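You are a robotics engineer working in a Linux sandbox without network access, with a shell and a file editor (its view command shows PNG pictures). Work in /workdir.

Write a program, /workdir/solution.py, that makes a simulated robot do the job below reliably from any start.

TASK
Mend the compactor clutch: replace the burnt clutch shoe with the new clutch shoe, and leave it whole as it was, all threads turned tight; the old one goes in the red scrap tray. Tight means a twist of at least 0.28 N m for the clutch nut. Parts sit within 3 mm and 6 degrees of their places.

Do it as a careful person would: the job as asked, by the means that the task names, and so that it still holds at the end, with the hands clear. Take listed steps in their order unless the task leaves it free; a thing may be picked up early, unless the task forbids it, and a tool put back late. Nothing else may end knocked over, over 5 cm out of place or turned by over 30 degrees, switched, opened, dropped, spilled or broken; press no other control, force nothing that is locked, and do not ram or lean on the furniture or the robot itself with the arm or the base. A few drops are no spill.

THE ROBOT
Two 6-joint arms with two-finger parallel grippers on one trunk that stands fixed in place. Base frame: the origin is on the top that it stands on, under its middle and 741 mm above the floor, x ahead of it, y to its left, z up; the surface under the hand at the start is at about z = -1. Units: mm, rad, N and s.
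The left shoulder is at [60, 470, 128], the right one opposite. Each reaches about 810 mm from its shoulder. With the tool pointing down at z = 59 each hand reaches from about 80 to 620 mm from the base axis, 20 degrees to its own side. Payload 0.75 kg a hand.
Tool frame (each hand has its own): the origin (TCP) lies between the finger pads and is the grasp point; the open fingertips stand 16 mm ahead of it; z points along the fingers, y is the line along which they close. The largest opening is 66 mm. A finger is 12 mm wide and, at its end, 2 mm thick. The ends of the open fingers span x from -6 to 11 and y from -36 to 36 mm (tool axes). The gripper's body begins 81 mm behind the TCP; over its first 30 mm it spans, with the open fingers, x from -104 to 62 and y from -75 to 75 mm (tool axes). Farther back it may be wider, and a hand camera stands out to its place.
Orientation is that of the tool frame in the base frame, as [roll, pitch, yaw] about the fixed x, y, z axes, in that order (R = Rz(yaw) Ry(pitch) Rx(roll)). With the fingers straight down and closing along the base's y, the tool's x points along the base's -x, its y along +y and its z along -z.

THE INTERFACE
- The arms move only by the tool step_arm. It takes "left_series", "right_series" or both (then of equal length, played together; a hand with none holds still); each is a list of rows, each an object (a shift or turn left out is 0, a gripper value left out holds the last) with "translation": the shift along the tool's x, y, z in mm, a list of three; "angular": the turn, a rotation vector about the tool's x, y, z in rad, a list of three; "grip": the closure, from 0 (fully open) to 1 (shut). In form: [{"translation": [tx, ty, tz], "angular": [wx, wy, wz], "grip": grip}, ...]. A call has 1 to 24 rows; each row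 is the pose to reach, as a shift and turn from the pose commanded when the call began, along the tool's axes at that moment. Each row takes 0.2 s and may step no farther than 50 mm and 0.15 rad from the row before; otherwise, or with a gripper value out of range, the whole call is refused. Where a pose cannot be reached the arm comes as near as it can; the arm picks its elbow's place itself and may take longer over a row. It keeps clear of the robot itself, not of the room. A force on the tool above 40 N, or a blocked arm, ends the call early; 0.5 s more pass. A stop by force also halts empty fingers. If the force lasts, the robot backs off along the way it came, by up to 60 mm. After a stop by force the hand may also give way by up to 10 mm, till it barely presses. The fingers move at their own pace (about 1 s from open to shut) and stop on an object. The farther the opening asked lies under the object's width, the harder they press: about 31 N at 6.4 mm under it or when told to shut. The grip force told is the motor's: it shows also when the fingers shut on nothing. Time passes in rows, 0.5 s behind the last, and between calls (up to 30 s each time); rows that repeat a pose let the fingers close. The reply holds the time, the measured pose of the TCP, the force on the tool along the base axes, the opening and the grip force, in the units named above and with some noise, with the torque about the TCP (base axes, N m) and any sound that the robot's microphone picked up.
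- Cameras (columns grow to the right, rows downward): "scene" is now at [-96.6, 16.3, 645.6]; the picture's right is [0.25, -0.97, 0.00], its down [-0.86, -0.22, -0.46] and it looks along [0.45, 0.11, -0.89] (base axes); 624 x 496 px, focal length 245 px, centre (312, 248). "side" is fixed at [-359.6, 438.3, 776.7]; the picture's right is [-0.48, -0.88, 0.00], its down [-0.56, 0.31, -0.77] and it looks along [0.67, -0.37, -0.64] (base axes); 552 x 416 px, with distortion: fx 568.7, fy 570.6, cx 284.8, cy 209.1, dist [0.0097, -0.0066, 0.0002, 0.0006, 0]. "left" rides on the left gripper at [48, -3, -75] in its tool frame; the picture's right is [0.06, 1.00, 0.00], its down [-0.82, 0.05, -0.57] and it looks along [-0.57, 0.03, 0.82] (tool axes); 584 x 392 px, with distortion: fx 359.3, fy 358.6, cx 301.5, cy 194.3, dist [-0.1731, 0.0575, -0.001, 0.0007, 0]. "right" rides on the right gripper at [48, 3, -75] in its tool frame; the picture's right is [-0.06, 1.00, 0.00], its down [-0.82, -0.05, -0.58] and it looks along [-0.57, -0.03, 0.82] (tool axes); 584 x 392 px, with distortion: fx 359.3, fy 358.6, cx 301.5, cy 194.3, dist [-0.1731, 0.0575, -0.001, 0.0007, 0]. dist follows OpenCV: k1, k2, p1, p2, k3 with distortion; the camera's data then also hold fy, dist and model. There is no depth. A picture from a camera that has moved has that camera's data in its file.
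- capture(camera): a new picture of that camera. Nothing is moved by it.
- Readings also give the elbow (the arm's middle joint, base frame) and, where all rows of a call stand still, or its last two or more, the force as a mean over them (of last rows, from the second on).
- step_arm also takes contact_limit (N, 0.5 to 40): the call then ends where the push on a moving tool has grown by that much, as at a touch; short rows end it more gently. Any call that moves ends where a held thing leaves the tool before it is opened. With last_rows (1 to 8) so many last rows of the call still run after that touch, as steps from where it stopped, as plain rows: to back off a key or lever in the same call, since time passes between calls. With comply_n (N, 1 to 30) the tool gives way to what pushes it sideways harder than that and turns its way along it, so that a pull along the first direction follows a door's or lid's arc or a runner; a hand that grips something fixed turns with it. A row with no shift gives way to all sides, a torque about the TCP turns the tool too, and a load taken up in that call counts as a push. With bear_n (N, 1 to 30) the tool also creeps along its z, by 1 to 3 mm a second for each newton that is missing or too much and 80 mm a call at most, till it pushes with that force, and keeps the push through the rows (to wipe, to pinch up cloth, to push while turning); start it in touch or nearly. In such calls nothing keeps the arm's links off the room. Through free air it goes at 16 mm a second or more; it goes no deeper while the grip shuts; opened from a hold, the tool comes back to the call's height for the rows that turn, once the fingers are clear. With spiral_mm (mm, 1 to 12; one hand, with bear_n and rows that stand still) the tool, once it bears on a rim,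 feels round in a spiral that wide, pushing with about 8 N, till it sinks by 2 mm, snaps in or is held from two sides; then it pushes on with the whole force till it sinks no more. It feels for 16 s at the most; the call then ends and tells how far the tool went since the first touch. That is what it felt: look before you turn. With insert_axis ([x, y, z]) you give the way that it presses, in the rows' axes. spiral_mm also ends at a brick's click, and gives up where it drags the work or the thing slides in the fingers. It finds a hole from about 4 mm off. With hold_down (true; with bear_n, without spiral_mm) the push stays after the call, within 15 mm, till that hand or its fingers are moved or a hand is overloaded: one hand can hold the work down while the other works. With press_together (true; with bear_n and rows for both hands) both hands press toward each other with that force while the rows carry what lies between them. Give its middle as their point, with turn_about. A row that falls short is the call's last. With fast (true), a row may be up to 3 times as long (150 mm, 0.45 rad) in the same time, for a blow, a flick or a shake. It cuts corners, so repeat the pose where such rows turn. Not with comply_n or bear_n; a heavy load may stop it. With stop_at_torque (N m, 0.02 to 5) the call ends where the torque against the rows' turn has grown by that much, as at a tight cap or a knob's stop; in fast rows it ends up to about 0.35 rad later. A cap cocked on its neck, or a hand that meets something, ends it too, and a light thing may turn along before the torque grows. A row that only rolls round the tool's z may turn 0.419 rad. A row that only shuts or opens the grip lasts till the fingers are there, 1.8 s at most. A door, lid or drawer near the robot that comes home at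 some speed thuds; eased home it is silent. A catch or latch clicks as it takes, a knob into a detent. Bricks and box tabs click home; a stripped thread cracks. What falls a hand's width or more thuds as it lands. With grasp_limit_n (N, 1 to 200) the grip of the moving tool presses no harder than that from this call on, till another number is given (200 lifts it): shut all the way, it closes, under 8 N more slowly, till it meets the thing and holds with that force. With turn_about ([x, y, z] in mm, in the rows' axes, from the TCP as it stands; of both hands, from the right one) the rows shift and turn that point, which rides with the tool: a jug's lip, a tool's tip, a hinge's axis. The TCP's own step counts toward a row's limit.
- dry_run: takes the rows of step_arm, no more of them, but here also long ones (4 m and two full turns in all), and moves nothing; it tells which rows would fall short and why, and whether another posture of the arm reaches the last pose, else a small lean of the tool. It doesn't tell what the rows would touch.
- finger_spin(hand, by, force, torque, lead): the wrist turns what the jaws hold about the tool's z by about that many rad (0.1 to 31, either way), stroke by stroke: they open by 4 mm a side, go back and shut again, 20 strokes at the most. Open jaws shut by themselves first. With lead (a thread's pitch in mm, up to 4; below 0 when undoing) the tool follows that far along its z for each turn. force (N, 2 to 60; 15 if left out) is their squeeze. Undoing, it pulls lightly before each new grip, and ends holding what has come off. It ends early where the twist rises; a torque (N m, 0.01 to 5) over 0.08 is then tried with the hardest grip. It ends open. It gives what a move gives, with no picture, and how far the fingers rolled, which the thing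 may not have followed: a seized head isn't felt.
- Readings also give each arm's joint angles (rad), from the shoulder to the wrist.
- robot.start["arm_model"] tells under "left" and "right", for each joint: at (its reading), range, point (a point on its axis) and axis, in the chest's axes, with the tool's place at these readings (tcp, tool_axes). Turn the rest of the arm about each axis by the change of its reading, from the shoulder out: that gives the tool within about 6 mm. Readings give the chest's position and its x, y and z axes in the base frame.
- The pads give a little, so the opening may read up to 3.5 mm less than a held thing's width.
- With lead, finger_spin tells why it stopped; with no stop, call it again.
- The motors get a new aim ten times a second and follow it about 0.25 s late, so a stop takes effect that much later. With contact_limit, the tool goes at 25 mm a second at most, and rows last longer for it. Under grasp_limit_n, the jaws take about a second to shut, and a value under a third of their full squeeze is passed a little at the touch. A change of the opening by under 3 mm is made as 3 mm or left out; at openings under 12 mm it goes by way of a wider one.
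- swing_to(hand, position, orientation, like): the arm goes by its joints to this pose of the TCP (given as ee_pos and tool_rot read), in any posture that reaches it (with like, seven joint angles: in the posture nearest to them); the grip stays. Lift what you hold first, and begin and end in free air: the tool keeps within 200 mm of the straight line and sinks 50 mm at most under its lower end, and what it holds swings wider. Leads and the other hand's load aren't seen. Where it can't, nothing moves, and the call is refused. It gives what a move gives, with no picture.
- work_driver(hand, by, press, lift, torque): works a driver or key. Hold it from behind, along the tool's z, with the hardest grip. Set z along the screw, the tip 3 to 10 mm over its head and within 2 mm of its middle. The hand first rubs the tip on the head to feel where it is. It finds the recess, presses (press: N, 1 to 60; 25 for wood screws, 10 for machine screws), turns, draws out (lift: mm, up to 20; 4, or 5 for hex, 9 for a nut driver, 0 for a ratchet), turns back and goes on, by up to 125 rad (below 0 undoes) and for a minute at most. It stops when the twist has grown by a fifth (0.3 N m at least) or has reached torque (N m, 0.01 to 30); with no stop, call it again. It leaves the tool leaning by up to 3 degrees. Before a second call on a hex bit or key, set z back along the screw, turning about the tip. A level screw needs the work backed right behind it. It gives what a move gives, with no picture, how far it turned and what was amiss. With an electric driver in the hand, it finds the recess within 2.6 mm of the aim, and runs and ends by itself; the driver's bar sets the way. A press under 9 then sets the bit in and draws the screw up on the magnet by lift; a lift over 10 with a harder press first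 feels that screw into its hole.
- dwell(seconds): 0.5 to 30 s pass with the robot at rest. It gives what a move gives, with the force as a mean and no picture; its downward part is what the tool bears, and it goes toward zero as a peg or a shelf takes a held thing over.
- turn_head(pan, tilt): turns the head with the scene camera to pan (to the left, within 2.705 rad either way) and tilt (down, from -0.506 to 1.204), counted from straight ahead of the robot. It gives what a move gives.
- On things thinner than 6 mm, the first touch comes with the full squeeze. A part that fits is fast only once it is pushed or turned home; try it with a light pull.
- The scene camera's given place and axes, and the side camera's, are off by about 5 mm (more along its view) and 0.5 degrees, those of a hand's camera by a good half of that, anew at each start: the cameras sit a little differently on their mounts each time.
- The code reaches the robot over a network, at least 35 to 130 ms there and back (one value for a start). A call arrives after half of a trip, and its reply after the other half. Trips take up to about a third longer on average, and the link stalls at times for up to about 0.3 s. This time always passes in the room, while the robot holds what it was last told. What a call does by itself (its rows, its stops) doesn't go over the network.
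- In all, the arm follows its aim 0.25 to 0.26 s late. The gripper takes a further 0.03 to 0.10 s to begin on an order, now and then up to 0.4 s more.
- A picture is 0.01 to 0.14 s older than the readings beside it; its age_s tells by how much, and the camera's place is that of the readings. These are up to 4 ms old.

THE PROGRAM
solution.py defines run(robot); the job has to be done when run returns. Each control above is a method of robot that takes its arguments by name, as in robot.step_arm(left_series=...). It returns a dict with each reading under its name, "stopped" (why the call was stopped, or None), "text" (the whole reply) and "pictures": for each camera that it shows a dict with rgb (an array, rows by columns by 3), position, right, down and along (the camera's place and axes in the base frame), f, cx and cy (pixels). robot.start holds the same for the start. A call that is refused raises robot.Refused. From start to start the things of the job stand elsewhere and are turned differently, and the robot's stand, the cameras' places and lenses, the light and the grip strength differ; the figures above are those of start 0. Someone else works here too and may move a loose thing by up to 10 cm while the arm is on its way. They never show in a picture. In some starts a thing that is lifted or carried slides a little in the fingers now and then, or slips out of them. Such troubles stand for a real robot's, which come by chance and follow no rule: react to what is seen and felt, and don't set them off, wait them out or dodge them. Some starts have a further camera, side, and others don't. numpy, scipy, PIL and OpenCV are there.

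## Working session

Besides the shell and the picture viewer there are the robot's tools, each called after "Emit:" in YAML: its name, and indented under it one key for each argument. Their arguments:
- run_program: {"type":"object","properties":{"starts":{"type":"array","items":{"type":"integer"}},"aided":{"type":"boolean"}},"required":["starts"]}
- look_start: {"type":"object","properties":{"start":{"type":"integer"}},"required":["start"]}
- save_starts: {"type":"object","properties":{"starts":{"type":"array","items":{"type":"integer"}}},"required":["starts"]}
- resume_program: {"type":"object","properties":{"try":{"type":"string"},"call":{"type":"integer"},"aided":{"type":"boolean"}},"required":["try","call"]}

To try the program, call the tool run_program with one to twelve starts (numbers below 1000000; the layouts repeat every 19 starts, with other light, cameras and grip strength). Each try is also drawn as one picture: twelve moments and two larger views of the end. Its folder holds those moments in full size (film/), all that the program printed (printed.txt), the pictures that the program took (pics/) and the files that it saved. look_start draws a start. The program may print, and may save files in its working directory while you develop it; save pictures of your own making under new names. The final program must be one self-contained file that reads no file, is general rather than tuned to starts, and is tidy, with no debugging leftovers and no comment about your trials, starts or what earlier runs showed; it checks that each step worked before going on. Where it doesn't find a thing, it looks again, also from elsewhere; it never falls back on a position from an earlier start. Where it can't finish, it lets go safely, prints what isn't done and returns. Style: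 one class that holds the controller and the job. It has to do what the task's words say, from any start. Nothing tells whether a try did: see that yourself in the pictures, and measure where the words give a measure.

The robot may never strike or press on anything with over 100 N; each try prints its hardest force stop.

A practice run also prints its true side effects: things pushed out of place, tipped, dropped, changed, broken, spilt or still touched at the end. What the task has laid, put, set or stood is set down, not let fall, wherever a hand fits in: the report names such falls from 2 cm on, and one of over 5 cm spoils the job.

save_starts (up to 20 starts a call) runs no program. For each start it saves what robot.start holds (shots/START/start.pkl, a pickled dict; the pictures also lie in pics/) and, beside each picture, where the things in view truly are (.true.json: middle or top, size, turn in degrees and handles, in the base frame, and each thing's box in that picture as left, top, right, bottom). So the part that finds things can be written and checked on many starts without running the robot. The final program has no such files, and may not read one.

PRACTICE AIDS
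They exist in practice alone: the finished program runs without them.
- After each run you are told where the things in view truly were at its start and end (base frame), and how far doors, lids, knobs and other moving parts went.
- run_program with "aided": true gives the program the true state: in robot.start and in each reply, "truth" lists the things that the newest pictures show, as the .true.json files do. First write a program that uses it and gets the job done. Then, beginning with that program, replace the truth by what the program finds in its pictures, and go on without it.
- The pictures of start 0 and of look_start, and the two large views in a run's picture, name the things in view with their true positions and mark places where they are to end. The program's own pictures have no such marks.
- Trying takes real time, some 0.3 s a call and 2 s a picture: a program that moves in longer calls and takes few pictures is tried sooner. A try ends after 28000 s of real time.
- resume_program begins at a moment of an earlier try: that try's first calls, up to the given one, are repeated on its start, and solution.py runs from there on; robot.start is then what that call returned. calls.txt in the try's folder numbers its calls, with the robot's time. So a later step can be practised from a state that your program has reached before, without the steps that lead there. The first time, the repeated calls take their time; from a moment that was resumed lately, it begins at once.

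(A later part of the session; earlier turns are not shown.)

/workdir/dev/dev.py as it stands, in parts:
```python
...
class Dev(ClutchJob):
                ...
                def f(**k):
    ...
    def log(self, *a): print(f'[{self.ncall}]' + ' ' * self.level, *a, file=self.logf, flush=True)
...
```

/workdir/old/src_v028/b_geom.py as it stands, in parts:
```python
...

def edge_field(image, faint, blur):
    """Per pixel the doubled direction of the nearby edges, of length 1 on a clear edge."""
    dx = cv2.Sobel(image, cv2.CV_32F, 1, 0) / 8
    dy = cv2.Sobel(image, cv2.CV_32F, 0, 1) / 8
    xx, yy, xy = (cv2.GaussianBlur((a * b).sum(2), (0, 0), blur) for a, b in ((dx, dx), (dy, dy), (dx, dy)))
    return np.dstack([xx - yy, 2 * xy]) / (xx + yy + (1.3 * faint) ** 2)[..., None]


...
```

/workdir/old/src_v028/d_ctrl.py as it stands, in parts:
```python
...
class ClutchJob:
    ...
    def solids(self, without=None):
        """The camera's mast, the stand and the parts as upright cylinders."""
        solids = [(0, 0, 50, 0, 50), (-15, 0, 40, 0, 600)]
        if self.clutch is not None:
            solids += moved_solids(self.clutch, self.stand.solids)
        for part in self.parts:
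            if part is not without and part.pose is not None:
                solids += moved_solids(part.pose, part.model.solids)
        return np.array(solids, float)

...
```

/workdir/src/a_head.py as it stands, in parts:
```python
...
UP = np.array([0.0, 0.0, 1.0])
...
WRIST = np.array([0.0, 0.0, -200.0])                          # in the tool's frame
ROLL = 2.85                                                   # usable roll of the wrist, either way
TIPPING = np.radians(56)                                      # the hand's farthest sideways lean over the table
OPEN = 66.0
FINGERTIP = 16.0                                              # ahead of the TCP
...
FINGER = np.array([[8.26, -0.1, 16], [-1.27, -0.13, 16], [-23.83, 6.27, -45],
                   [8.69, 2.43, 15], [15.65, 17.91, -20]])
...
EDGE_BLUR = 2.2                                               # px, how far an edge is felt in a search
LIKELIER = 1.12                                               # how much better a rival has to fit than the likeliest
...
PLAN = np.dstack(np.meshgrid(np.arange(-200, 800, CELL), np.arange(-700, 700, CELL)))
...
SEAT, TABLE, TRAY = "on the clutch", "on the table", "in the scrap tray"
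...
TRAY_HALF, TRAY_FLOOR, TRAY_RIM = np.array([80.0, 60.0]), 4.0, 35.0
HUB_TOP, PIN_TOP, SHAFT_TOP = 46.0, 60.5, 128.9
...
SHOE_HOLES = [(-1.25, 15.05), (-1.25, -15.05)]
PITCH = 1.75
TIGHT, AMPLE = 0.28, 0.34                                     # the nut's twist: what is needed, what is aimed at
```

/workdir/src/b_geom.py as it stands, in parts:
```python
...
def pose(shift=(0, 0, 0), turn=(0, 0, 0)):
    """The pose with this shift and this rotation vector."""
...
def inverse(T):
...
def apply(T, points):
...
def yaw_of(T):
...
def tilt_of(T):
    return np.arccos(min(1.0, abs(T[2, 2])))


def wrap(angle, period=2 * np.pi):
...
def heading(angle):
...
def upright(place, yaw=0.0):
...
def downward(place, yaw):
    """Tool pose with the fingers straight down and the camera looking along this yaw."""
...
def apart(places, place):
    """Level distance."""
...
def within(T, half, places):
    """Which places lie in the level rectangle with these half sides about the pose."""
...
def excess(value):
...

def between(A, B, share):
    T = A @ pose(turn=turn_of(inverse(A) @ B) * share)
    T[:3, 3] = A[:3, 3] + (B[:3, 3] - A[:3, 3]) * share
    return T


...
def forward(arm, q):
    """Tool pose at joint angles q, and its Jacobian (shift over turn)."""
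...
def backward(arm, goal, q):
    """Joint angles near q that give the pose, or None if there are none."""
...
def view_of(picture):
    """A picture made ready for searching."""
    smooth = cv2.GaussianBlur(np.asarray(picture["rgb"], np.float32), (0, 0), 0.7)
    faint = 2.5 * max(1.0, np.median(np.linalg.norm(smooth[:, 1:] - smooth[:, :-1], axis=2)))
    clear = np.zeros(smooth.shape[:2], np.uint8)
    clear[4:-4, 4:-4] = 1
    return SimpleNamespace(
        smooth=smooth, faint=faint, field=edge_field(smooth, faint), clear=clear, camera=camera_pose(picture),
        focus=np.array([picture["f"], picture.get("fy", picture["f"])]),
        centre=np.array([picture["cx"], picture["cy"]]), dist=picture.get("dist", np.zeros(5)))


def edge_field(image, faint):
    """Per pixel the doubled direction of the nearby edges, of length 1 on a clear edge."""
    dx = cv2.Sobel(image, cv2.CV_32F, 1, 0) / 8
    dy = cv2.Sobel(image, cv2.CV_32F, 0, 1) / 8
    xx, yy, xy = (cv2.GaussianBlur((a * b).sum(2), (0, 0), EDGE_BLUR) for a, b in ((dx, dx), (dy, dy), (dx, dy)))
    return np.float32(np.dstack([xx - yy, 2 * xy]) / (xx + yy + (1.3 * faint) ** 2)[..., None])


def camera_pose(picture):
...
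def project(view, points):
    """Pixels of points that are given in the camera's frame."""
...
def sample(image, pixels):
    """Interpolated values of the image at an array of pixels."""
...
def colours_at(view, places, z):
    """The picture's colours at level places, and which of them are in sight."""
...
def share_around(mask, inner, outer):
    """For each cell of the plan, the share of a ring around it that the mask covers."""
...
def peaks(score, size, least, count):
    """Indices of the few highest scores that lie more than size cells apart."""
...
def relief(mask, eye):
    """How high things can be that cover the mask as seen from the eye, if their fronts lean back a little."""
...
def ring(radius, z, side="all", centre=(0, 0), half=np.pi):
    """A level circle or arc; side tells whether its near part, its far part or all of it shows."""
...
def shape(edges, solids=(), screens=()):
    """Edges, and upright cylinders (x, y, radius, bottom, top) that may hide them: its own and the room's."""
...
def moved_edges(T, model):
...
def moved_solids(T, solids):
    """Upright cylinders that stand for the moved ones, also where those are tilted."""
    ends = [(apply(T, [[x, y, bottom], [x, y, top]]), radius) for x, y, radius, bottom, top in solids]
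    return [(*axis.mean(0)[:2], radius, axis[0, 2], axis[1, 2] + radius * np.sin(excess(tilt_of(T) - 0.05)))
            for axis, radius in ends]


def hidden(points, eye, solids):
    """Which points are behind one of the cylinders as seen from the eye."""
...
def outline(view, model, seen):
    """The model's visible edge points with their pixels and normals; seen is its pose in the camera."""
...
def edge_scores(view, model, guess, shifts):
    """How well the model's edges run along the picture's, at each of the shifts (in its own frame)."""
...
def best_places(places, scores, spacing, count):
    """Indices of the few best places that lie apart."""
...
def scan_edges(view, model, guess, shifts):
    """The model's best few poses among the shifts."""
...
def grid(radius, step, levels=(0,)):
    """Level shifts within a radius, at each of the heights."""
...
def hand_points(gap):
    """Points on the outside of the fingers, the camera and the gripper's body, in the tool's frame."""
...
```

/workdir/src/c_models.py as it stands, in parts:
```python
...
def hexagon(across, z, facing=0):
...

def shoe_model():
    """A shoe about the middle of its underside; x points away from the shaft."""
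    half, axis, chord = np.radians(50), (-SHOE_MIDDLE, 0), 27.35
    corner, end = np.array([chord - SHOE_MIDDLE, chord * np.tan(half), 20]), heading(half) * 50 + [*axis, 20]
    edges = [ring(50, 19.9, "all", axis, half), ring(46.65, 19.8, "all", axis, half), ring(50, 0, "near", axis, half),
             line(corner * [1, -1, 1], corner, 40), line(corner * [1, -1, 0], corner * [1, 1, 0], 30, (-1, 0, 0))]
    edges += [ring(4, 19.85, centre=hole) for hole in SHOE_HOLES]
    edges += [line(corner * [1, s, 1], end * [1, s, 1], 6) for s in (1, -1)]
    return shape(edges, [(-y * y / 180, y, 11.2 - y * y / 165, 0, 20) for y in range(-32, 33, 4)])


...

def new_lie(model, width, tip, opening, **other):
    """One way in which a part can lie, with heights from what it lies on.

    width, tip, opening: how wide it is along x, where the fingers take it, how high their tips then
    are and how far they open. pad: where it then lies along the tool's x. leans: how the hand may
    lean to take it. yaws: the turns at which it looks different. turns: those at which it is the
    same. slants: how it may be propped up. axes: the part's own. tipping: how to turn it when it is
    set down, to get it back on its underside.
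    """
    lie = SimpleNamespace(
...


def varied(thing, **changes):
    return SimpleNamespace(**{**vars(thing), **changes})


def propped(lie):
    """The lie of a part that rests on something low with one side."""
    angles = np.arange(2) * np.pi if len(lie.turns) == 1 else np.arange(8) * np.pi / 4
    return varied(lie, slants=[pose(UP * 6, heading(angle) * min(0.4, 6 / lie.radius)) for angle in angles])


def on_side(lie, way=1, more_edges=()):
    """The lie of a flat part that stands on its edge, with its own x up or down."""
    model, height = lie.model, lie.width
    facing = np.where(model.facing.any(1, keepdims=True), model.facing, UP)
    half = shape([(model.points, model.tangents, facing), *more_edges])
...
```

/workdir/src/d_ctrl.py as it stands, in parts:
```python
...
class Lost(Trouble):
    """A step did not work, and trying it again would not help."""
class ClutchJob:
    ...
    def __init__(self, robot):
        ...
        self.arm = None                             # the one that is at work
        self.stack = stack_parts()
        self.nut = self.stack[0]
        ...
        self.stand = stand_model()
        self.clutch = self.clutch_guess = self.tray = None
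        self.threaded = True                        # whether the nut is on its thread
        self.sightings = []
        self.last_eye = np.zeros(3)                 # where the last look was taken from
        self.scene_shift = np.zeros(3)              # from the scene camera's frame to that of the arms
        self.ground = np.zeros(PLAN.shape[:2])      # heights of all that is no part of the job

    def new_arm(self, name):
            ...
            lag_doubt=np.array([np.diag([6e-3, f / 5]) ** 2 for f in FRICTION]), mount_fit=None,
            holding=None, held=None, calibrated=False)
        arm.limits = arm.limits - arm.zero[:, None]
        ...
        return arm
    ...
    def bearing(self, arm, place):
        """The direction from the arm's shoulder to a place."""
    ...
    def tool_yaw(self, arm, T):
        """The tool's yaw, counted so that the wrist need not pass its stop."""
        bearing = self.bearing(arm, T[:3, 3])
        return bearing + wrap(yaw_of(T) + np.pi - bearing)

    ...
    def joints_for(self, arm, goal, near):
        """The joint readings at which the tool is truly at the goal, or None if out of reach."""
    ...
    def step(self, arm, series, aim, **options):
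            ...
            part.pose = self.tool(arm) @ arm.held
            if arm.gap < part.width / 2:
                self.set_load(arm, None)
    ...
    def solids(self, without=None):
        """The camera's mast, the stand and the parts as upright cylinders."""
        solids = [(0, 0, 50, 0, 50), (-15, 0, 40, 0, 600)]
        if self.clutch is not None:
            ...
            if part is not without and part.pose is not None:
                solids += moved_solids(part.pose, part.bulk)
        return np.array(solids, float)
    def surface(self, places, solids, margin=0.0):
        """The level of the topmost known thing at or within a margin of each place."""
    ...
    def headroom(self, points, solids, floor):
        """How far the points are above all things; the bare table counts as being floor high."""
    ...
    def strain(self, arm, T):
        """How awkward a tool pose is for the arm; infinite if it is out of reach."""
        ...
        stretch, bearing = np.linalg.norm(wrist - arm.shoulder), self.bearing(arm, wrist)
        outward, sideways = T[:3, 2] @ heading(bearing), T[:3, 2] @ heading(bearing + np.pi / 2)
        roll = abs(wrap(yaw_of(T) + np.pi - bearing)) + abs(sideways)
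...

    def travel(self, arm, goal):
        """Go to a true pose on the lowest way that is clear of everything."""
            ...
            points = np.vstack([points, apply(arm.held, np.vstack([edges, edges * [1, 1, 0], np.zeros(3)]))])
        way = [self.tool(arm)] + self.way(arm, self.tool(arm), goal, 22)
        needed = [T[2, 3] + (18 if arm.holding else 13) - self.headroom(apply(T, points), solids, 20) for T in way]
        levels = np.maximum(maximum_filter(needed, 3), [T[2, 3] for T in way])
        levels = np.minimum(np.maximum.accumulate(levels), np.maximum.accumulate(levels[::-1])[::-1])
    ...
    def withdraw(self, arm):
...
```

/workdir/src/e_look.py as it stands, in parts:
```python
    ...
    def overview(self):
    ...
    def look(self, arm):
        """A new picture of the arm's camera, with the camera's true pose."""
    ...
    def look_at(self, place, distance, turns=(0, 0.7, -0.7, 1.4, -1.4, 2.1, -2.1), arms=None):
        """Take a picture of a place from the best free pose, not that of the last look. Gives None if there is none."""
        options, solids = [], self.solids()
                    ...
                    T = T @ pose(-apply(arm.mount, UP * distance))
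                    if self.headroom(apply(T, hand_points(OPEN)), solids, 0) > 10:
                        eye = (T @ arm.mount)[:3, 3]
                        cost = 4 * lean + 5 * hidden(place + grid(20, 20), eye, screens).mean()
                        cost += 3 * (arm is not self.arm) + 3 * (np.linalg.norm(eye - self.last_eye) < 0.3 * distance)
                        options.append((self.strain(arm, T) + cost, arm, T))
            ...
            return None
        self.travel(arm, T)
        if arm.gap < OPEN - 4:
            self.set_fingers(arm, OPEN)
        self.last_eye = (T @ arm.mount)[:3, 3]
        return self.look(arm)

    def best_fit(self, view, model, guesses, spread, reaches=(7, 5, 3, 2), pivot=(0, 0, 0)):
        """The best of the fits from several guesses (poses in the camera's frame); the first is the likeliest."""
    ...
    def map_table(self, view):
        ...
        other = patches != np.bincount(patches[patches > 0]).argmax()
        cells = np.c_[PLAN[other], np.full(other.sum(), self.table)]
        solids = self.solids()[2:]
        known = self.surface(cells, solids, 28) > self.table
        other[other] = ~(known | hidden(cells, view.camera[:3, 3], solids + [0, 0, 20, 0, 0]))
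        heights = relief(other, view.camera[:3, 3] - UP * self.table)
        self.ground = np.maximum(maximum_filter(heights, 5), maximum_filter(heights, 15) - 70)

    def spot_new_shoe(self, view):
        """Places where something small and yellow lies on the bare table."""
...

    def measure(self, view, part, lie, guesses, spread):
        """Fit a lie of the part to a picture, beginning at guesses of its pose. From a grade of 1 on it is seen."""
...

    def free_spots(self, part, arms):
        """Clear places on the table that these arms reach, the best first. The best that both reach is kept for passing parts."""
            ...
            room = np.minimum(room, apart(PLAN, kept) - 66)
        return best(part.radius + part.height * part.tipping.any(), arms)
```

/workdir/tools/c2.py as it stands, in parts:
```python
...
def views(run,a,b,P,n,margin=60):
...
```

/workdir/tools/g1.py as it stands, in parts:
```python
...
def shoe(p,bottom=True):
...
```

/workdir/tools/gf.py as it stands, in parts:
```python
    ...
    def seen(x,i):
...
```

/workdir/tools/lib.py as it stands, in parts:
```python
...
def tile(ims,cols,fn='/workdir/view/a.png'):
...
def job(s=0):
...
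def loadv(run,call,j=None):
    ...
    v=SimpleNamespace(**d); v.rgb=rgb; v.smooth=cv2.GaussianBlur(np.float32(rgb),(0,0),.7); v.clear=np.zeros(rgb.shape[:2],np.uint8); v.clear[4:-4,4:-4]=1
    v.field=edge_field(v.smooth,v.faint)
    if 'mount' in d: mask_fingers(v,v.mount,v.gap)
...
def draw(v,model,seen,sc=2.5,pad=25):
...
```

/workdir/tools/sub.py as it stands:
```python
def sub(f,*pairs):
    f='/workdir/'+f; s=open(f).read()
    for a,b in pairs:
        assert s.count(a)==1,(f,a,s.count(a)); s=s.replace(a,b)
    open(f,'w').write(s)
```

View /workdir/view/a.png

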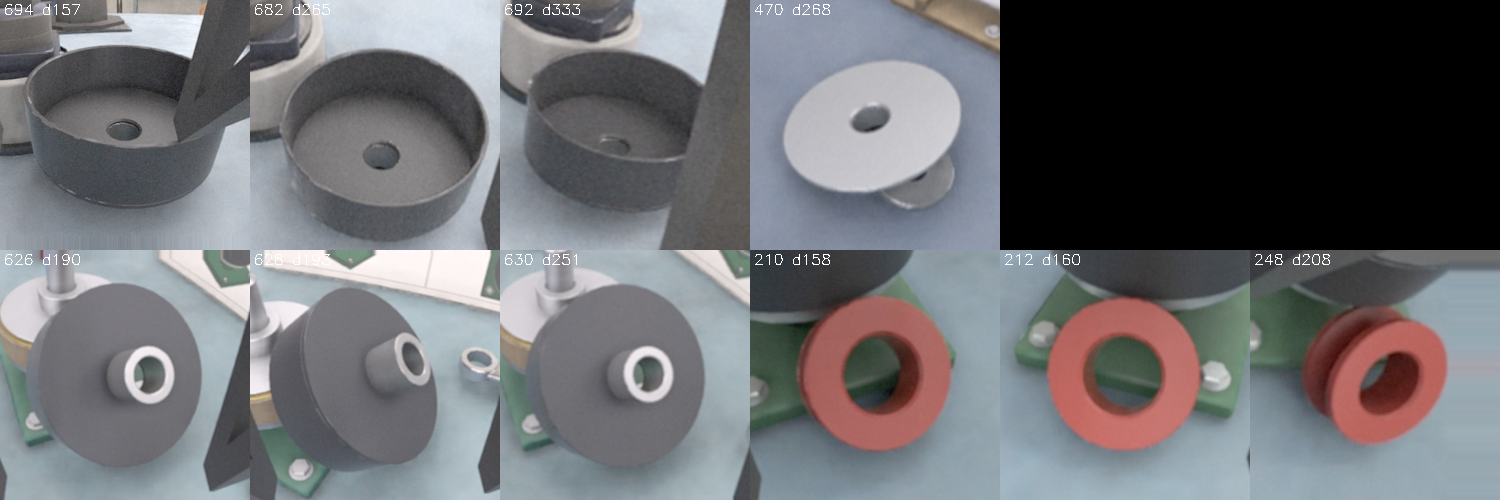

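```bash
cd /workdir && python3 - <<'E'
exec(open('tools/sub.py').read())
s=open('src/c_models.py').read()
s=s[:s.index('def new_lie(')]+'''def new_hold(middle, width, depth, side=0.0, lean=0.5, pad=3.0, aim=UP, play=12):
    """A way to hold a part, given in its own frame.

    The fingers close on a width and reach a depth past its middle. side: from where they come,
    as an angle from z towards x. lean: how far they may lean from that. pad: where the part then
    lies along the tool's x. aim: what is to point up when it is set down. play: how much wider
    they open.
    """
    count = int(lean / LEAN_STEP)
    return SimpleNamespace(frame=pose(middle, (0, side, 0)), width=width, depth=depth, pad=pad, aim=np.array(aim),
                           opening=min(OPEN, width + play), leans=np.arange(-count, count + 1) * LEAN_STEP)


def edge_hold(radius, thickness, depth):
    """The hold by the two faces of a part that stands on its edge."""
    return new_hold((radius, 0, thickness / 2), thickness, depth, np.sign(radius) * np.pi / 2, 0.3, play=10)


def new_part(name, model, holds, weight, seat=None, **other):
    """A part, with its origin in the middle of its underside. The first of its holds is the usual one.

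    entry: the height at which it comes free of the clutch. clearness: the share of its edges that
    has to show in a picture. yaws: the turns at which it looks different. turns: those at which it
    is the same. two_faced: whether its outline is the same when it is turned over.
    """
    part = SimpleNamespace(
        name=name, model=model, holds=holds, hold=holds[0], weight=weight, pose=None, seat=seat and pose(UP * seat),
        radius=apart(model.points, np.zeros(2)).max(), height=model.points[:, 2].max(), entry=SHAFT_TOP,
        clearness=0.68, yaws=[0.0], turns=np.arange(12) * np.pi / 6, two_faced=False, is_shoe=False)
    return varied(part, **other)


def new_shoe(name):
    holds = [new_hold(UP * 13, 22.8, 0, play=8), edge_hold(5, 20, 4), edge_hold(-5, 20, 4),
             new_hold(UP * 7, 22.8, 0, np.pi, 0.3, aim=(1, 0, 0), play=8)]
    return new_part(name, shoe_model(), holds, 1.5, entry=PIN_TOP, yaws=np.radians(np.arange(0, 360, 7.5)),
                    turns=[0.0], two_faced=True, is_shoe=True)


def stack_parts():
    """The parts that lie over the shoes, from the top down."""
    model = shape(hexagon(19.1, 9.6) + hexagon(19.1, 0, 1) + [ring(6.24, 9.6)], [(0, 0, 9.6, 0, 9.6)])
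    holds = [new_hold(UP * 4.8, 19.1, 6, lean=1.0, pad=0.0, play=14), edge_hold(5, 9.6, 4)]
    yield new_part("nut", with_underside(model, hexagon(19.1, 0) + [ring(6.24, 0)]), holds, 0.2, 117.2, clearness=0.6,
                   yaws=np.radians(np.arange(0, 60, 15)), turns=np.arange(6) * np.pi / 3, two_faced=True)

    model = shape([ring(19.9, 8), ring(19.9, 0, "near"), ring(6.5, 8)], [(0, 0, 19.9, 0, 8)])
    holds = [new_hold(UP * 4, 39.8, 7, side, 1.0, play=14) for side in (0, np.pi)] + [edge_hold(10, 8, 8)]
    yield new_part("washer", with_underside(model, [ring(19.9, 0), ring(10.8, 0)]), holds, 0.4, 109.1)

    model = shape([ring(29, 21.5), ring(16.6, 22), ring(29, 0.6, "near")], [(0, 0, 29, 0.4, 22)])
    holds = [new_hold(UP * 20, 58, 7, lean=1.0), edge_hold(21, 22, 10)]
    yield new_part("sheave", with_underside(model, [ring(29, 0.6), ring(16.6, 0)]), holds, 3.0, 86.3, two_faced=True)

    model = shape([ring(54.45, 36.9), ring(54.45, 0, "near"), ring(15, 59.7), ring(10, 59.3), ring(15, 37.6, "near")],
                  [(0, 0, 54.4, 0, 37), (0, 0, 15, 37, 59.5)])
    holds = [new_hold(UP * 50, 30, 9, lean=1.2, play=14), edge_hold(46, 37, 8),
             new_hold((53.2, 0, 12), 3, 12, np.pi, 0.7, play=10)]
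    yield new_part("drum", with_underside(model, [ring(54.45, 0), ring(52, 0)]), holds, 6.0, 49)

    model = shape([ring(45.8, 2.2), ring(17, 15.7), ring(9.87, 15.2), ring(17, 2.8, "near")],
                  [(0, 0, 45.8, 0, 2.4), (0, 0, 17, 2, 15.4)])
    holds = [new_hold(UP * 10.5, 33.6, 5.5, lean=1.0, play=14), edge_hold(36, 2.4, 8),
             new_hold((26, 0, 1), 39.5, 6, np.pi, play=2)]
    yield new_part("cover", with_underside(model, [ring(45.8, 0), ring(9.87, 0)]), holds, 2.0, 67)


def middle_of(part, T):
    return apply(T, UP * part.height / 2)


def turned_over(part, T):
    return T @ pose(UP * part.height, (np.pi, 0, 0))


def resting(part, T):
    """The part's pose with the turn of T, resting on the level 0 with its middle over the origin."""
    return pose(-np.r_[middle_of(part, T)[:2], apply(T, part.model.points)[:, 2].min()]) @ T


def stances(part, tumbled):
    """The ways in which the part may lie: upright, or in any way at all."""
    if not tumbled:
        return [upright((0, 0, 0), yaw) for yaw in part.yaws]
    tilts = np.arange(7 if part.two_faced else 13) * np.pi / 12
    return [resting(part, upright((0, 0, 0), turn) @ pose(turn=(tilt, 0, 0)) @ upright((0, 0, 0), yaw))
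            for tilt in tilts for turn in np.linspace(0, 2 * np.pi, int(24 * np.sin(tilt)) + 1, endpoint=False)
            for yaw in part.yaws[::2]]


def countersunk(view, fit):
    """Whether the upper face of a fitted shoe has the countersinks of its underside."""
    rings = [[ring(radius, 20, centre=hole)[0] for hole in SHOE_HOLES] for radius in (5.1, 6.8)]
    sink, face = sample(view.smooth, project(view, apply(inverse(view.camera) @ fit, rings)))[..., :2].mean(-1)
    return np.mean(sink / (face + 1e-3)) < 0.93


def righted(grip, aim):
    """The turn of a held part that brings its aim as far up as the hand's lean allows."""
    back = -grip[:3, 2]
    turn = turn_between(back, aim)
    up = apply(pose(turn=turn * min(1, TIPPING / (np.linalg.norm(turn) + 1e-9))), back)
    return pose(turn=turn_between(up, UP))


def grips_on(part, T, seated=False):
    """The grips on a part that lies in the pose T, with the tool's pose in the part's frame.

    With a plain one the part can be fitted; the others add reach or right it. A seated shoe is
    taken with the hand tilted away from the shaft.
    """
    tilts = [0.0] if not part.is_shoe else [0.12] if seated else [0.0, 0.12, -0.12]
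    up, steepest = (T[2, :3], 0.8) if tilt_of(T) > ASKEW else (UP, 0.5)
    floor = (part.model.points @ up).min() + 1.4
    for hold, turn, tilt in product(part.holds, part.turns, tilts):
        sides = (0, np.pi) if part.is_shoe or hold.frame[0, 3] else (0,)
        for side, lean in product(sides, [0] if seated else hold.leans):
            tips = upright((0, 0, 0), turn) @ hold.frame @ pose(turn=(0, tilt, 0)) @ downward((0, 0, 0), side + np.pi / 2)
            tips = tips @ pose(turn=(0, lean, 0)) @ pose((-hold.pad, 0, hold.depth))
            pitch, slope, rise = up @ tips[:3, :3]
            if -rise < np.cos(steepest):
                continue
            lowest = (apply(tips, FINGER[:2] * [1, 0, 0]) @ up).min() - abs(slope) * hold.width / 2
            tool = pose(up * excess(floor - lowest)) @ tips @ pose(-UP * FINGERTIP)
            rest = righted(tool, hold.aim)
            left = np.arccos(np.clip(rest[2, :3] @ hold.aim, -1, 1))        # what gravity has to do
            cost = 5 * abs(pitch) + 4 * abs(slope) + 30 * excess(abs(slope) - 0.25) + 5 * left + 20 * excess(left - 1.5)
            yield SimpleNamespace(pose=tool, hold=hold, rest=rest, cost=cost,
                                  plain=hold is part.holds[0] and tilt == tilts[0] and lean == 0)
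'''
s=s.replace('''def shoe_model():''','''def with_underside(model, edges):
    """The model with further edges that show only from below."""
    below = [(points, tangents, np.tile(-UP, (len(points), 1))) for points, tangents, _ in edges]
    return shape([moved_edges(np.eye(4), model)] + below, model.solids)


def shoe_model():''')
open('src/c_models.py','w').write(s)
sub('src/c_models.py',('''    return shape(edges, [(-y * y / 180, y, 11.2 - y * y / 165, 0, 20) for y in range(-32, 33, 4)])
''','''    model = shape(edges, [(-y * y / 180, y, 11.2 - y * y / 165, 0, 20) for y in range(-32, 33, 4)])
    return with_underside(model, [(points * [1, 1, 0], *rest) for points, *rest in edges if points[0, 2] > 0])
'''))
sub('src/a_head.py',('''OPEN = 66.0''','''LEAN_STEP = 0.22                                              # between the leans that are tried for a grip
OPEN = 66.0'''),('''PITCH = 1.75''','''ASKEW = 0.08                                                  # a part tilted by more doesn't lie flat
PITCH = 1.75'''),('''ROLL = 2.85 ''','''LIMB = 303.0                                                  # length of the upper arm and of the forearm
MAST = np.array([-15.0, 0.0, 0.0])                            # foot of the scene camera's mast
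ROLL = 2.85 '''))
sub('src/b_geom.py',('''    return np.arccos(min(1.0, abs(T[2, 2])))
''','''    return np.arccos(np.clip(T[2, 2], -1, 1))


def turn_between(a, b):
    """The least rotation vector that takes one direction to another."""
    axis = np.cross(a, b) + [1e-9, 0, 0]
    return axis / np.linalg.norm(axis) * np.arctan2(np.linalg.norm(axis), a @ b)
'''),
('''def between(A, B, share):''','''def varied(thing, **changes):
    return SimpleNamespace(**{**vars(thing), **changes})


def skirting(poses, post, radius):
    """The poses of a way, pushed out of a circle about a post as far as the way's ends allow."""
    places = np.array(poses)[:, :3, 3]
    distances = apart(places, post)
    least = np.min([distances[k] + 0.7 * apart(places, places[k]) for k in (0, -1)], axis=0).clip(max=radius)
    shifts = (places - post) * [1, 1, 0] * (excess(least - distances) / (distances + 1e-9))[:, None]
    return [pose(shift) @ T for shift, T in zip(shifts, poses)]


def between(A, B, share):'''),
('def edge_field(image, faint):','def edge_field(image, faint, blur):'),
('(0, 0), EDGE_BLUR) for a, b','(0, 0), blur) for a, b'),
('field=edge_field(smooth, faint), clear=clear, camera=camera_pose(picture),\n        focus=','field=edge_field(smooth, faint, EDGE_BLUR), clear=clear,\n        camera=camera_pose(picture), focus='),
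('(xx + yy + (1.3 * faint) ** 2)','(xx + yy + 3.7 * faint ** 2 / blur)'),
('''    ends = [(apply(T, [[x, y, bottom], [x, y, top]]), radius) for x, y, radius, bottom, top in solids]
    return [(*axis.mean(0)[:2], radius, axis[0, 2], axis[1, 2] + radius * np.sin(excess(tilt_of(T) - 0.05)))
            for axis, radius in ends]
''','''    slant, moved = excess(np.sin(tilt_of(T)) - 0.05), []
    for x, y, radius, bottom, top in solids:
        axis = apply(T, [[x, y, bottom], [x, y, top]])
        moved.append((*axis.mean(0)[:2], np.hypot(radius, slant * (top - bottom) / 2),
                      axis[:, 2].min() - radius * slant, axis[:, 2].max() + radius * slant))
    return moved
'''))
E
grep -n "tipping\|\.bulk\|\.lies\|\.lie\b\|\.tip\b\|\.opening\|\.width\|\.axes\|tilt_of\|last_eye" src/[d-g]*.py | cut -c1-60 | wc -l
```

```text
47
```

```bash
cd /workdir && python3 - <<'E'
exec(open('tools/sub.py').read())
sub('src/d_ctrl.py',
('self.stack = stack_parts()','self.stack = list(stack_parts())'),
('        self.last_eye = np.zeros(3)                 # where the last look was taken from\n','        self.eyes = []                              # where the last few looks were taken from\n'),
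('holding=None, held=None, calibrated=False)','holding=None, held=None, grip=None, calibrated=False)'),
('            if arm.gap < part.width / 2:','            if arm.gap < arm.grip.hold.width / 2 - 2 or "left the tool" in (stopped or ""):'),
('[(0, 0, 50, 0, 50), (-15, 0, 40, 0, 600)]','[(0, 0, 50, 0, 50), (*MAST[:2], 40, 0, 600)]'),
('moved_solids(part.pose, part.bulk)','moved_solids(part.pose, part.model.solids)'),
('''        way = [self.tool(arm)] + self.way(arm, self.tool(arm), goal, 22)
''','''        way = [self.tool(arm)] + self.way(arm, self.tool(arm), goal, 22)
        way = skirting(skirting(way, arm.shoulder, 220), MAST, 170)
'''))
s=open('src/d_ctrl.py').read()
a=s.index('        outward, sideways = T'); b=s.index('    def travel(')
s=s[:a]+'''        if not 200 < stretch < 598 or apart(wrist, arm.shoulder) < 140:
            return np.inf
        droop = np.arccos(stretch / (2 * LIMB)) - np.arcsin((wrist - arm.shoulder)[2] / stretch)
        forearm = (heading(bearing) * np.cos(droop) - UP * np.sin(droop)) @ T[:3, :3]
        bend, turn = np.arccos(forearm[2]), wrap(yaw_of(T) + np.pi - bearing)
        roll = abs(turn + wrap(np.arctan2(-forearm[1], -forearm[0]) - turn))
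        if max(roll, abs(turn)) > ROLL or not 0.4 < bend < 2.24 or T[:3, 2] @ heading(bearing) > 0.55:
            return np.inf
        past_mast = excess(-np.sign(arm.shoulder[1]) * T[1, 3]) * excess(200 - T[0, 3])
        return excess(stretch - 565) / 10 + excess(260 - stretch) / 30 + 0.3 * roll + past_mast / 3000

'''+s[b:]
open('src/d_ctrl.py','w').write(s)
sub('src/c_models.py',('holds=holds, hold=holds[0], ','holds=holds, '))
E
cat > tools/k1.py <<'E'
exec(open('/workdir/tools/lib.py').read())
j=job(); rng=np.random.default_rng(0); from collections import Counter; C=Counter()
for a in j.arms:
  home=downward((300,.95*a.shoulder[1],200),0); q0=a.q
  for T in j.way(a,j.tool(a),home,22): q0=backward(a,T,q0)
  for k in range(500):
    p=np.array([rng.uniform(0,500),np.sign(a.shoulder[1])*rng.uniform(-150,550),rng.uniform(10,300)])
    T=pose(p,heading(rng.uniform(0,7))*rng.choice([0,.4,.98]))@downward((0,0,0),rng.uniform(0,7))
    ok=j.strain(a,T)<np.inf; q=q0
    for W in skirting(skirting([home]+j.way(a,home,T,22),a.shoulder,220),MAST,170):
        r=j.joints_for(a,W,q); q=q if r is None else r
    C[ok,r is not None]+=1
    if ok and r is None: print(a.name,p,T[:3,2],q+a.zero)
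print(C)
E
python3 tools/k1.py
```

```text
left [ 67.78 456.57 160.5 ] [ 0.73  0.39 -0.56] [ 1.84 -1.    2.6  -0.49  1.99  2.99]
left [ 59.54 422.55 110.2 ] [ 0.82  0.11 -0.56] [ 2.47 -0.65  2.73 -0.38  1.82  3.01]
left [139.38 233.04 242.1 ] [-0.82 -0.14 -0.56] [ 0.66 -0.13  1.93  0.66  1.95 -3.01]
right [ 286.04 -401.49  207.39] [ 0.2   0.81 -0.56] [-0.35 -0.48  2.28  0.73  1.45 -3.01]
right [334.37 -59.88 147.52] [-0.38  0.74 -0.56] [ 0.54  0.12  1.82  0.79  1.23 -3.01]
Counter({(np.True_, True): 537, (False, False): 276, (False, True): 182, (np.True_, False): 5})
```

```bash
cd /workdir && sed -i 's/np.arctan2(-forearm\[1\], -forearm\[0\])/np.arctan2(forearm[1], -forearm[0])/' src/d_ctrl.py && python3 tools/k1.py
```

```text
left [314.31  25.95  70.84] [ 0.79 -0.27 -0.56] [ 1.2   0.1   2.11 -1.04  0.66  2.99]
right [ 369.93 -397.52   37.4 ] [ 0.75 -0.36 -0.56] [ 0.59 -0.24  2.56 -1.07  0.7   3.  ]
Counter({(False, True): 419, (np.True_, True): 300, (False, False): 279, (np.True_, False): 2})
```

```bash
cd /workdir && sed -i 's/np.arctan2(forearm\[1\], -forearm\[0\])/np.arctan2(-forearm[1], -forearm[0])/' src/d_ctrl.py && python3 - <<'E'
exec(open('/workdir/tools/lib.py').read())
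j=job(); a=j.arms[1]
for q in ([.54,.12,1.82,.79,1.23,-3.01],[.54,.12,1.82,.79,1.23,-2],[.54,.12,1.82,0,1.23,-2],[.54,.12,1.82,-.5,1.8,1]):
    T=forward(a,np.array(q)-a.zero)[0]; wrist=apply(T,WRIST); stretch=np.linalg.norm(wrist-a.shoulder); b=j.bearing(a,wrist)
    droop=np.arccos(stretch/(2*LIMB))-np.arcsin((wrist-a.shoulder)[2]/stretch); f=(heading(b)*np.cos(droop)-UP*np.sin(droop))@T[:3,:3]
    print(q,np.array([np.arccos(f[2]),np.arctan2(-f[1],-f[0]),wrap(yaw_of(T)+np.pi-b),j.tool_yaw(a,T)-b]))
E
```

```text
[0.54, 0.12, 1.82, 0.79, 1.23, -3.01] [1.24 3.   2.8  2.8 ]
[0.54, 0.12, 1.82, 0.79, 1.23, -2] [1.24 1.99 1.79 1.79]
[0.54, 0.12, 1.82, 0, 1.23, -2] [1.24 2.   2.   2.  ]
[0.54, 0.12, 1.82, -0.5, 1.8, 1] [ 1.81 -1.   -0.93 -0.93]
```

```bash
cd /workdir && python3 - <<'E'
exec(open('tools/sub.py').read())
sub('src/d_ctrl.py',('        bearing = self.bearing(arm, T[:3, 3])\n        return bearing','        bearing = self.bearing(arm, apply(T, WRIST))\n        return bearing'))
s=open('src/e_look.py').read()
a=s.index('    def measure('); b=s.index('    def free_spots(')
s=s[:a]+'''    def measure(self, view, part, guesses, spread):
        """Fit the part to a picture, beginning at guesses of its pose. From a grade of 1 on it is seen."""
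        screens = self.solids(part)
        model = varied(part.model, screens=screens[apart(screens, guesses[0][:3, 3]) < 150])
        guesses = [inverse(view.camera) @ T for T in guesses]
        wide = part.radius > 25 and (guesses[0][2, 3] < 125 or min(spread[3:]) > 0.1)
        reaches = (13, 9, 6, 4, 3, 2) if wide else (7, 5, 3, 2)
        fit = self.best_fit(view, model, guesses, spread, reaches, UP * 0.75 * part.height)
        fit.pose = view.camera @ fit.seen
        fit.grade = fit.support / part.clearness if fit.count >= 30 else 0.0
        fit.merit = fit.count * fit.grade
        return fit

    def refit(self, view, part, radius, tilts, rigour=0.85, levels=(0,)):
        """Measure a part that is close to where it is thought to be. Tells whether it is there."""
        shifts = grid(radius, 0.7, levels) @ part.pose[:3, :3]
        found = scan_edges(view, part.model, inverse(view.camera) @ part.pose, shifts)
        guesses = [part.pose] + [view.camera @ T for T in found]
        if len(part.yaws) > 1:
            guesses += [T @ upright((0, 0, 0), turn) for T in guesses[:2] for turn in (part.yaws[1], -part.yaws[1])]
        fit = self.measure(view, part, guesses, [2, 2, 1.5, *tilts, 0.1])
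        if fit.grade >= rigour:
            part.pose = fit.pose
        return fit.grade >= rigour

    def spot(self, view, part, centre, radius, tumbled):
        """The likeliest poses of the part, on the table or on something, about a centre."""
        pixel = np.linalg.norm(view.camera[:3, 3] - centre) / view.focus[0]
        blur = max(EDGE_BLUR, 0.05 * tumbled * part.radius / pixel)
        view = varied(view, field=edge_field(view.smooth, view.faint, blur))
        places, solids = grid(radius, 1.5 * blur * pixel) + centre, self.solids(part)
        solids = solids[apart(solids, centre) < radius + 60]
        levels = [np.c_[places[:, :2], self.surface(places, things)] for things in (solids, solids[:0])]
        places, poses = np.unique(np.vstack(levels), axis=0), stances(part, tumbled)
        scores = np.array([edge_scores(view, part.model, inverse(view.camera) @ pose(centre) @ T,
                                       (places - centre) @ T[:3, :3]) for T in poses])
        best = {(scores[:, k].argmax(), k) for k in best_places(places, scores.max(0), 7, 3)}
        best |= {(number, scores[number].argmax()) for number in np.argsort(-scores.max(1))[:20 * tumbled]}
        return [pose(places[k]) @ poses[number] for number, k in best if scores[number, k] > 0.2]

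    def search(self, view, part, centre, radius, tumbled=False):
        """The fits of a part about a centre, the best first. Seated is likelier than upright, and that than tumbled."""
        trials = [([T], [3, 3, 1.5, 0.015, 0.015, 0.1], LIKELIER) for T in self.spot(view, part, centre, radius, False)]
        if tumbled:
            trials += [([T], [8, 8, 8, 0.2, 0.2, 0.2], 1) for T in self.spot(view, part, centre, radius, True)]
        if part.seat is not None and apart((self.clutch @ part.seat)[:3, 3], centre) < radius:
            guesses = [self.clutch @ part.seat @ upright(UP * height, yaw)
                       for height in np.arange(0, part.entry - part.seat[2, 3] + 2, 3)
                       for yaw in ([0] if part.is_shoe else part.yaws)]
            trials.append((guesses, [0.8, 0.8, 2, 0.02, 0.02, 0.1], LIKELIER ** 2))
        fits = [(self.measure(view, part, guesses, spread), odds) for guesses, spread, odds in trials]
        fits.sort(key=lambda pair: (pair[0].grade < 1, -pair[0].merit * pair[1]))
        return [fit for fit, _ in fits if self.credible(view, part, fit)]

    def credible(self, view, part, fit):
        """Whether enough of the part shows for a fit, it rests on something, and it isn't another shoe."""
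        middle, points = middle_of(part, fit.pose), apply(fit.pose, part.model.points)
        twins = [shoe for shoe in self.parts if shoe.is_shoe and shoe is not part and shoe.pose is not None]
        if part.is_shoe and any(np.linalg.norm(middle_of(shoe, shoe.pose) - middle) < 17 for shoe in twins):
            return False
        doubt = 0.025 * fit.seen[2, 3]
        if points[:, 2].min() < self.table - 1.5 * doubt or self.headroom(points, self.solids(part), 1) > doubt:
            return False
        return fit.count > 0.35 * len(outline(view, part.model, fit.seen)[0])

    def sight(self, view, part, place, tumbled):
        """The pose of a part that is clearly seen near a place, or None.

        Where both its faces look alike, it has likely turned the lesser way.
        """
        fits = self.search(view, part, place, 40, tumbled)
        if not fits or fits[0].grade < 1:
            return None
        found = fits[0].pose
        if part.two_faced:
            before = UP if part.pose is None or abs(found[2, 2]) > 0.5 else None
            found = max(found, turned_over(part, found), key=lambda T: T[2, 2] if before is UP else
                        (T[:3, :3] * part.pose[:3, :3] * [1, 1, 2]).sum())
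        if part is self.fresh and found[2, 2] > 0.5 and countersunk(view, found):
            return turned_over(part, found)
        return found

    def see_close(self, part, place):
        """Look for a part from close by, till two sightings of it agree. Tells whether it is there."""
        known, misses = [part.pose], 2
        while misses and len(known) < 5:
            view, found = self.look_at(place, 135 + 1.3 * part.radius), None
            if view:
                found = self.sight(view, part, place, False)
                if not agree(part, found, part.pose):
                    found = self.sight(view, part, place, True)
            if any(agree(part, found, T) for T in known):
                part.pose = found
                return True
            if found is None:
                misses -= 1
            else:
                known.append(found)
                place, misses = middle_of(part, found), 2
        return False

    def haunts(self, part, last):
        """Places where a part may be: the last, those where the table has changed, and those about the clutch."""
        yield last
        if self.arm:
            self.withdraw(self.arm)
        view = self.overview()
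        yield from sorted(self.changes(view, part), key=lambda place: apart(place, last))[:4]
        yield from self.spot_new_shoe(view) if part is self.fresh else []
        around = [self.clutch[:3, 3] + 75 * heading(angle) + UP * 30 for angle in np.arange(7) * 0.9]
        yield from sorted(around + [self.clutch[:3, 3] + UP * 90], key=lambda place: apart(place, last))
        for centre in sorted(np.r_[last[:2], self.table] + grid(320, 140), key=lambda centre: apart(centre, last)):
            view = self.look_at(centre, 290)
            fits = self.search(view, part, centre, 110, not part.is_shoe)[:2] if view else []
            yield from (middle_of(part, fit.pose) for fit in fits if fit.grade > 0.8)

    def find(self, part):
        last = self.clutch[:3, 3] if part.pose is None else middle_of(part, part.pose)
        last = np.r_[last[:2], min(last[2], self.surface(last[None], self.solids(part))[0] + part.height / 2)]
        if not any(self.see_close(part, place) for place in self.haunts(part, last)):
            raise Lost(f"the {part.name} was not found")

    def where(self, part):
        """Whether a part is in the tray, in its seat or flat on the table clear of the clutch."""
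        place = part.pose[:3, 3]
        if self.tray is not None and within(self.tray, TRAY_HALF, place):
            return TRAY if middle_of(part, part.pose)[2] < self.table + TRAY_FLOOR + 18 else None
        if tilt_of(part.pose) > ASKEW:
            return None
        if part.seat is not None:
            miss = inverse(self.clutch @ part.seat) @ part.pose
            home = self.threaded if part is self.nut else abs(miss[2, 3]) < 2.2
            if home and apart(miss[:3, 3], np.zeros(2)) < 2.5:
                return SEAT
        return TABLE if apart(place, self.clutch[:3, 3]) > 90 + part.radius and place[2] < self.table + 7 else None

'''+s[b:]
open('src/e_look.py','w').write(s)
sub('src/e_look.py',
('def free_spots(self, part, arms):','def free_spots(self, part, arms, radius):'),
('return best(part.radius + part.height * part.tipping.any(), arms)','return best(radius, arms)'),
('''"""Take a picture of a place from the best free pose, not that of the last look. Gives None if there is none."""''','''"""Take a picture of a place from the best free pose that wasn't used of late, or give None."""'''),
('''                    if self.headroom(apply(T, hand_points(OPEN)), solids, 0) > 10:
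''','''                    if T[0, 3] > -60 and self.headroom(apply(T, hand_points(OPEN)), solids, 0) > 10:
'''),
('''3 * (np.linalg.norm(eye - self.last_eye) < 0.3 * distance)''','''4 * any(apart(eye, e) < 0.3 * distance for e in self.eyes)'''),
('''        self.travel(arm, T)
        if arm.gap''','''        self.eyes = self.eyes[-2:] + [(T @ arm.mount)[:3, 3]]
        try:
            self.travel(arm, T)
        except Trouble:
            return None
        if arm.gap'''),
('''        self.last_eye = (T @ arm.mount)[:3, 3]
''',''),
('''        cells = np.c_[PLAN[other], np.full(other.sum(), self.table)]
        solids = self.solids()[2:]
        known = self.surface(cells, solids, 28) > self.table
        other[other] = ~(known | hidden(cells, view.camera[:3, 3], solids + [0, 0, 20, 0, 0]))
        heights = relief(other, view.camera[:3, 3] - UP * self.table)
        self.ground = np.maximum(maximum_filter(heights, 5), maximum_filter(heights, 15) - 70)
''','''        heights = relief(self.unexplained(view, other, self.solids()[2:], 24), view.camera[:3, 3] - UP * self.table)
        self.ground = np.maximum(maximum_filter(heights, 5), maximum_filter(heights, 15) - 70)
        self.first_overview = view

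    def unexplained(self, view, mask, solids, margin):
        """The cells of a mask that show nothing of the job's things, within a margin."""
        cells, rest = np.c_[PLAN[mask], np.full(mask.sum(), self.table)], mask.copy()
        known = self.surface(cells, solids, margin + 4) > self.table
        rest[mask] = ~(known | hidden(cells, view.camera[:3, 3], solids + [0, 0, margin - 4, 0, 0]))
        return rest

    def changes(self, view, part):
        """Places where the table looks different from how it did at first, and no other part is."""
        (now, shown), (first, _) = (colours_at(v, PLAN, self.table) for v in (view, self.first_overview))
        change = np.log((now + 8) / (first + 8))
        changed = shown & (np.abs(change - np.median(change[shown], axis=0)).max(-1) > 0.15) & (self.ground < 100)
        score = share_around(self.unexplained(view, changed, self.solids(part), 12), 0, part.radius + 4)
        places, eye = [np.r_[PLAN[cell], self.table] for cell in peaks(score, 14, 0.15, 8)], view.camera[:3, 3]
        return [place + (eye - place) * part.height / 2 / (eye - place)[2] for place in places]
'''))
sub('src/d_ctrl.py',('self.clutch = self.clutch_guess = self.tray = None','self.clutch = self.clutch_guess = self.tray = self.first_overview = None'))
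sub('src/c_models.py',('''def turned_over(''','''def agree(part, A, B):
    """Whether two poses of the part are known and about the same."""
    if A is None or B is None or np.linalg.norm(middle_of(part, A) - middle_of(part, B)) > 5:
        return False
    return abs(A[:3, 2] @ B[:3, 2]) > 0.96 and abs(A[2, 2] - B[2, 2]) < 1


def turned_over('''),('def countersunk(view, fit):','def countersunk(view, T):'),('inverse(view.camera) @ fit, rings','inverse(view.camera) @ T, rings'),('face of a fitted shoe','face of a shoe in this pose'))
E
python3 tools/k1.py; sed -i 's/edge_field(v.smooth,v.faint)/edge_field(v.smooth,v.faint,EDGE_BLUR)/' tools/lib.py
cat > tools/s5.py <<'E'
# s5.py n run:from:to:part:x,y,z -> general search in the n nearest views, draws the best fit
__name__='x'; exec(open('/workdir/tools/c2.py').read())
ims=[]; n=int(sys.argv[1])
for a in sys.argv[2:]:
    run,f,t,name,P=a.split(':'); P=np.array(eval(P),float)
    for d,c,v,uv in views(run,int(f),int(t),P,n,40):
        j=job(); v=loadv(run,c,j); p=[p for p in j.parts if p.name.startswith(name)][0]; t0=time.time()
        fits=j.search(v,p,j.clutch[:3,3]+P+[12,-9,0],40,True)
        if not fits: print(run,c,'none'); continue
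        f=fits[0]; print(run[4:],c,name,'d%d g%.2f n%d'%(d,f.grade,f.count),(middle_of(p,f.pose)-j.clutch[:3,3]-P).round(1),f.pose[:3,2],'%.1fs'%(time.time()-t0))
        sc=min(3,200/(2*max(p.radius,p.height/2)*360/f.seen[2,3]+20))
        im=np.ascontiguousarray(draw(v,p.model,f.seen,sc,12)[:210,:210]); cv2.putText(im,'%s %.2f'%(c,f.grade),(3,14),0,.5,(255,255,255),1); ims.append(im)
tile(ims,7)
E
python3 tools/s5.py 3 030_start12:656:720:drum:-189,-23,30 030_start11:448:533:cover:-9,-205,13 030_start15:618:705:drum:33,-70,61 030_start8:202:297:sheave:-11,-76,29 030_start13:183:200:washer:-135,-76,20 030_start10:277:324:drum:-250,-66,33
```

```text
Counter({(np.True_, True): 542, (False, False): 259, (False, True): 199})
start12 694 drum d157 g1.03 n157 [-0.5 -0.7  1.4] [-0.    0.1  -0.99] 1.3s
start12 682 drum d265 g1.00 n214 [  2.1 -19.2  -1. ] [-0.  0. -1.] 1.4s
start12 692 drum d333 g1.21 n165 [  1.2 -17.8  -0.2] [-0.01  0.01 -1.  ] 1.4s
start11 470 cover d268 g1.06 n136 [-2.1 -0.3 -0.5] [-0.05 -0.3  -0.95] 1.4s
start15 626 drum d190 g1.33 n240 [-0.3 -0.4 -1.3] [ 0.32 -0.66  0.67] 2.0s
start15 628 drum d193 g1.34 n251 [ 0.2  0.1 -1.2] [ 0.32 -0.67  0.68] 1.8s
start15 630 drum d251 g1.30 n241 [ 0.  -0.3 -1.5] [ 0.32 -0.66  0.67] 2.0s
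start8 210 sheave d158 g1.14 n132 [-0.1  0.5  0.4] [-0.09 -0.74  0.67] 1.4s
start8 212 sheave d160 g1.22 n122 [0.3 0.6 0.4] [-0.09 -0.75  0.66] 1.4s
start8 238 sheave d207 g1.08 n100 [0.3 0.4 0.3] [-0.12 -0.73  0.67] 1.3s
start13 188 washer d147 g1.29 n101 [-0.1  0.  -0.6] [ 0.86 -0.51 -0.  ] 2.9s
start13 186 washer d149 g0.99 n45 [-0.7  0.2 -5.7] [-0.87  0.49  0.05] 2.9s
start13 199 washer d214 g1.13 n76 [ 0.9 -0.3 -3.1] [-0.86  0.52  0.02] 1.5s
start10 284 drum d202 g1.42 n265 [5.2 2.4 1.5] [-0.07 -0.02  1.  ] 1.3s
start10 286 drum d204 g1.40 n263 [5.2 2.  1.8] [-0.07 -0.02  1.  ] 1.2s
start10 288 drum d263 g1.41 n264 [5.3 2.7 0.9] [-0.07 -0.02  1.  ] 1.3s
```

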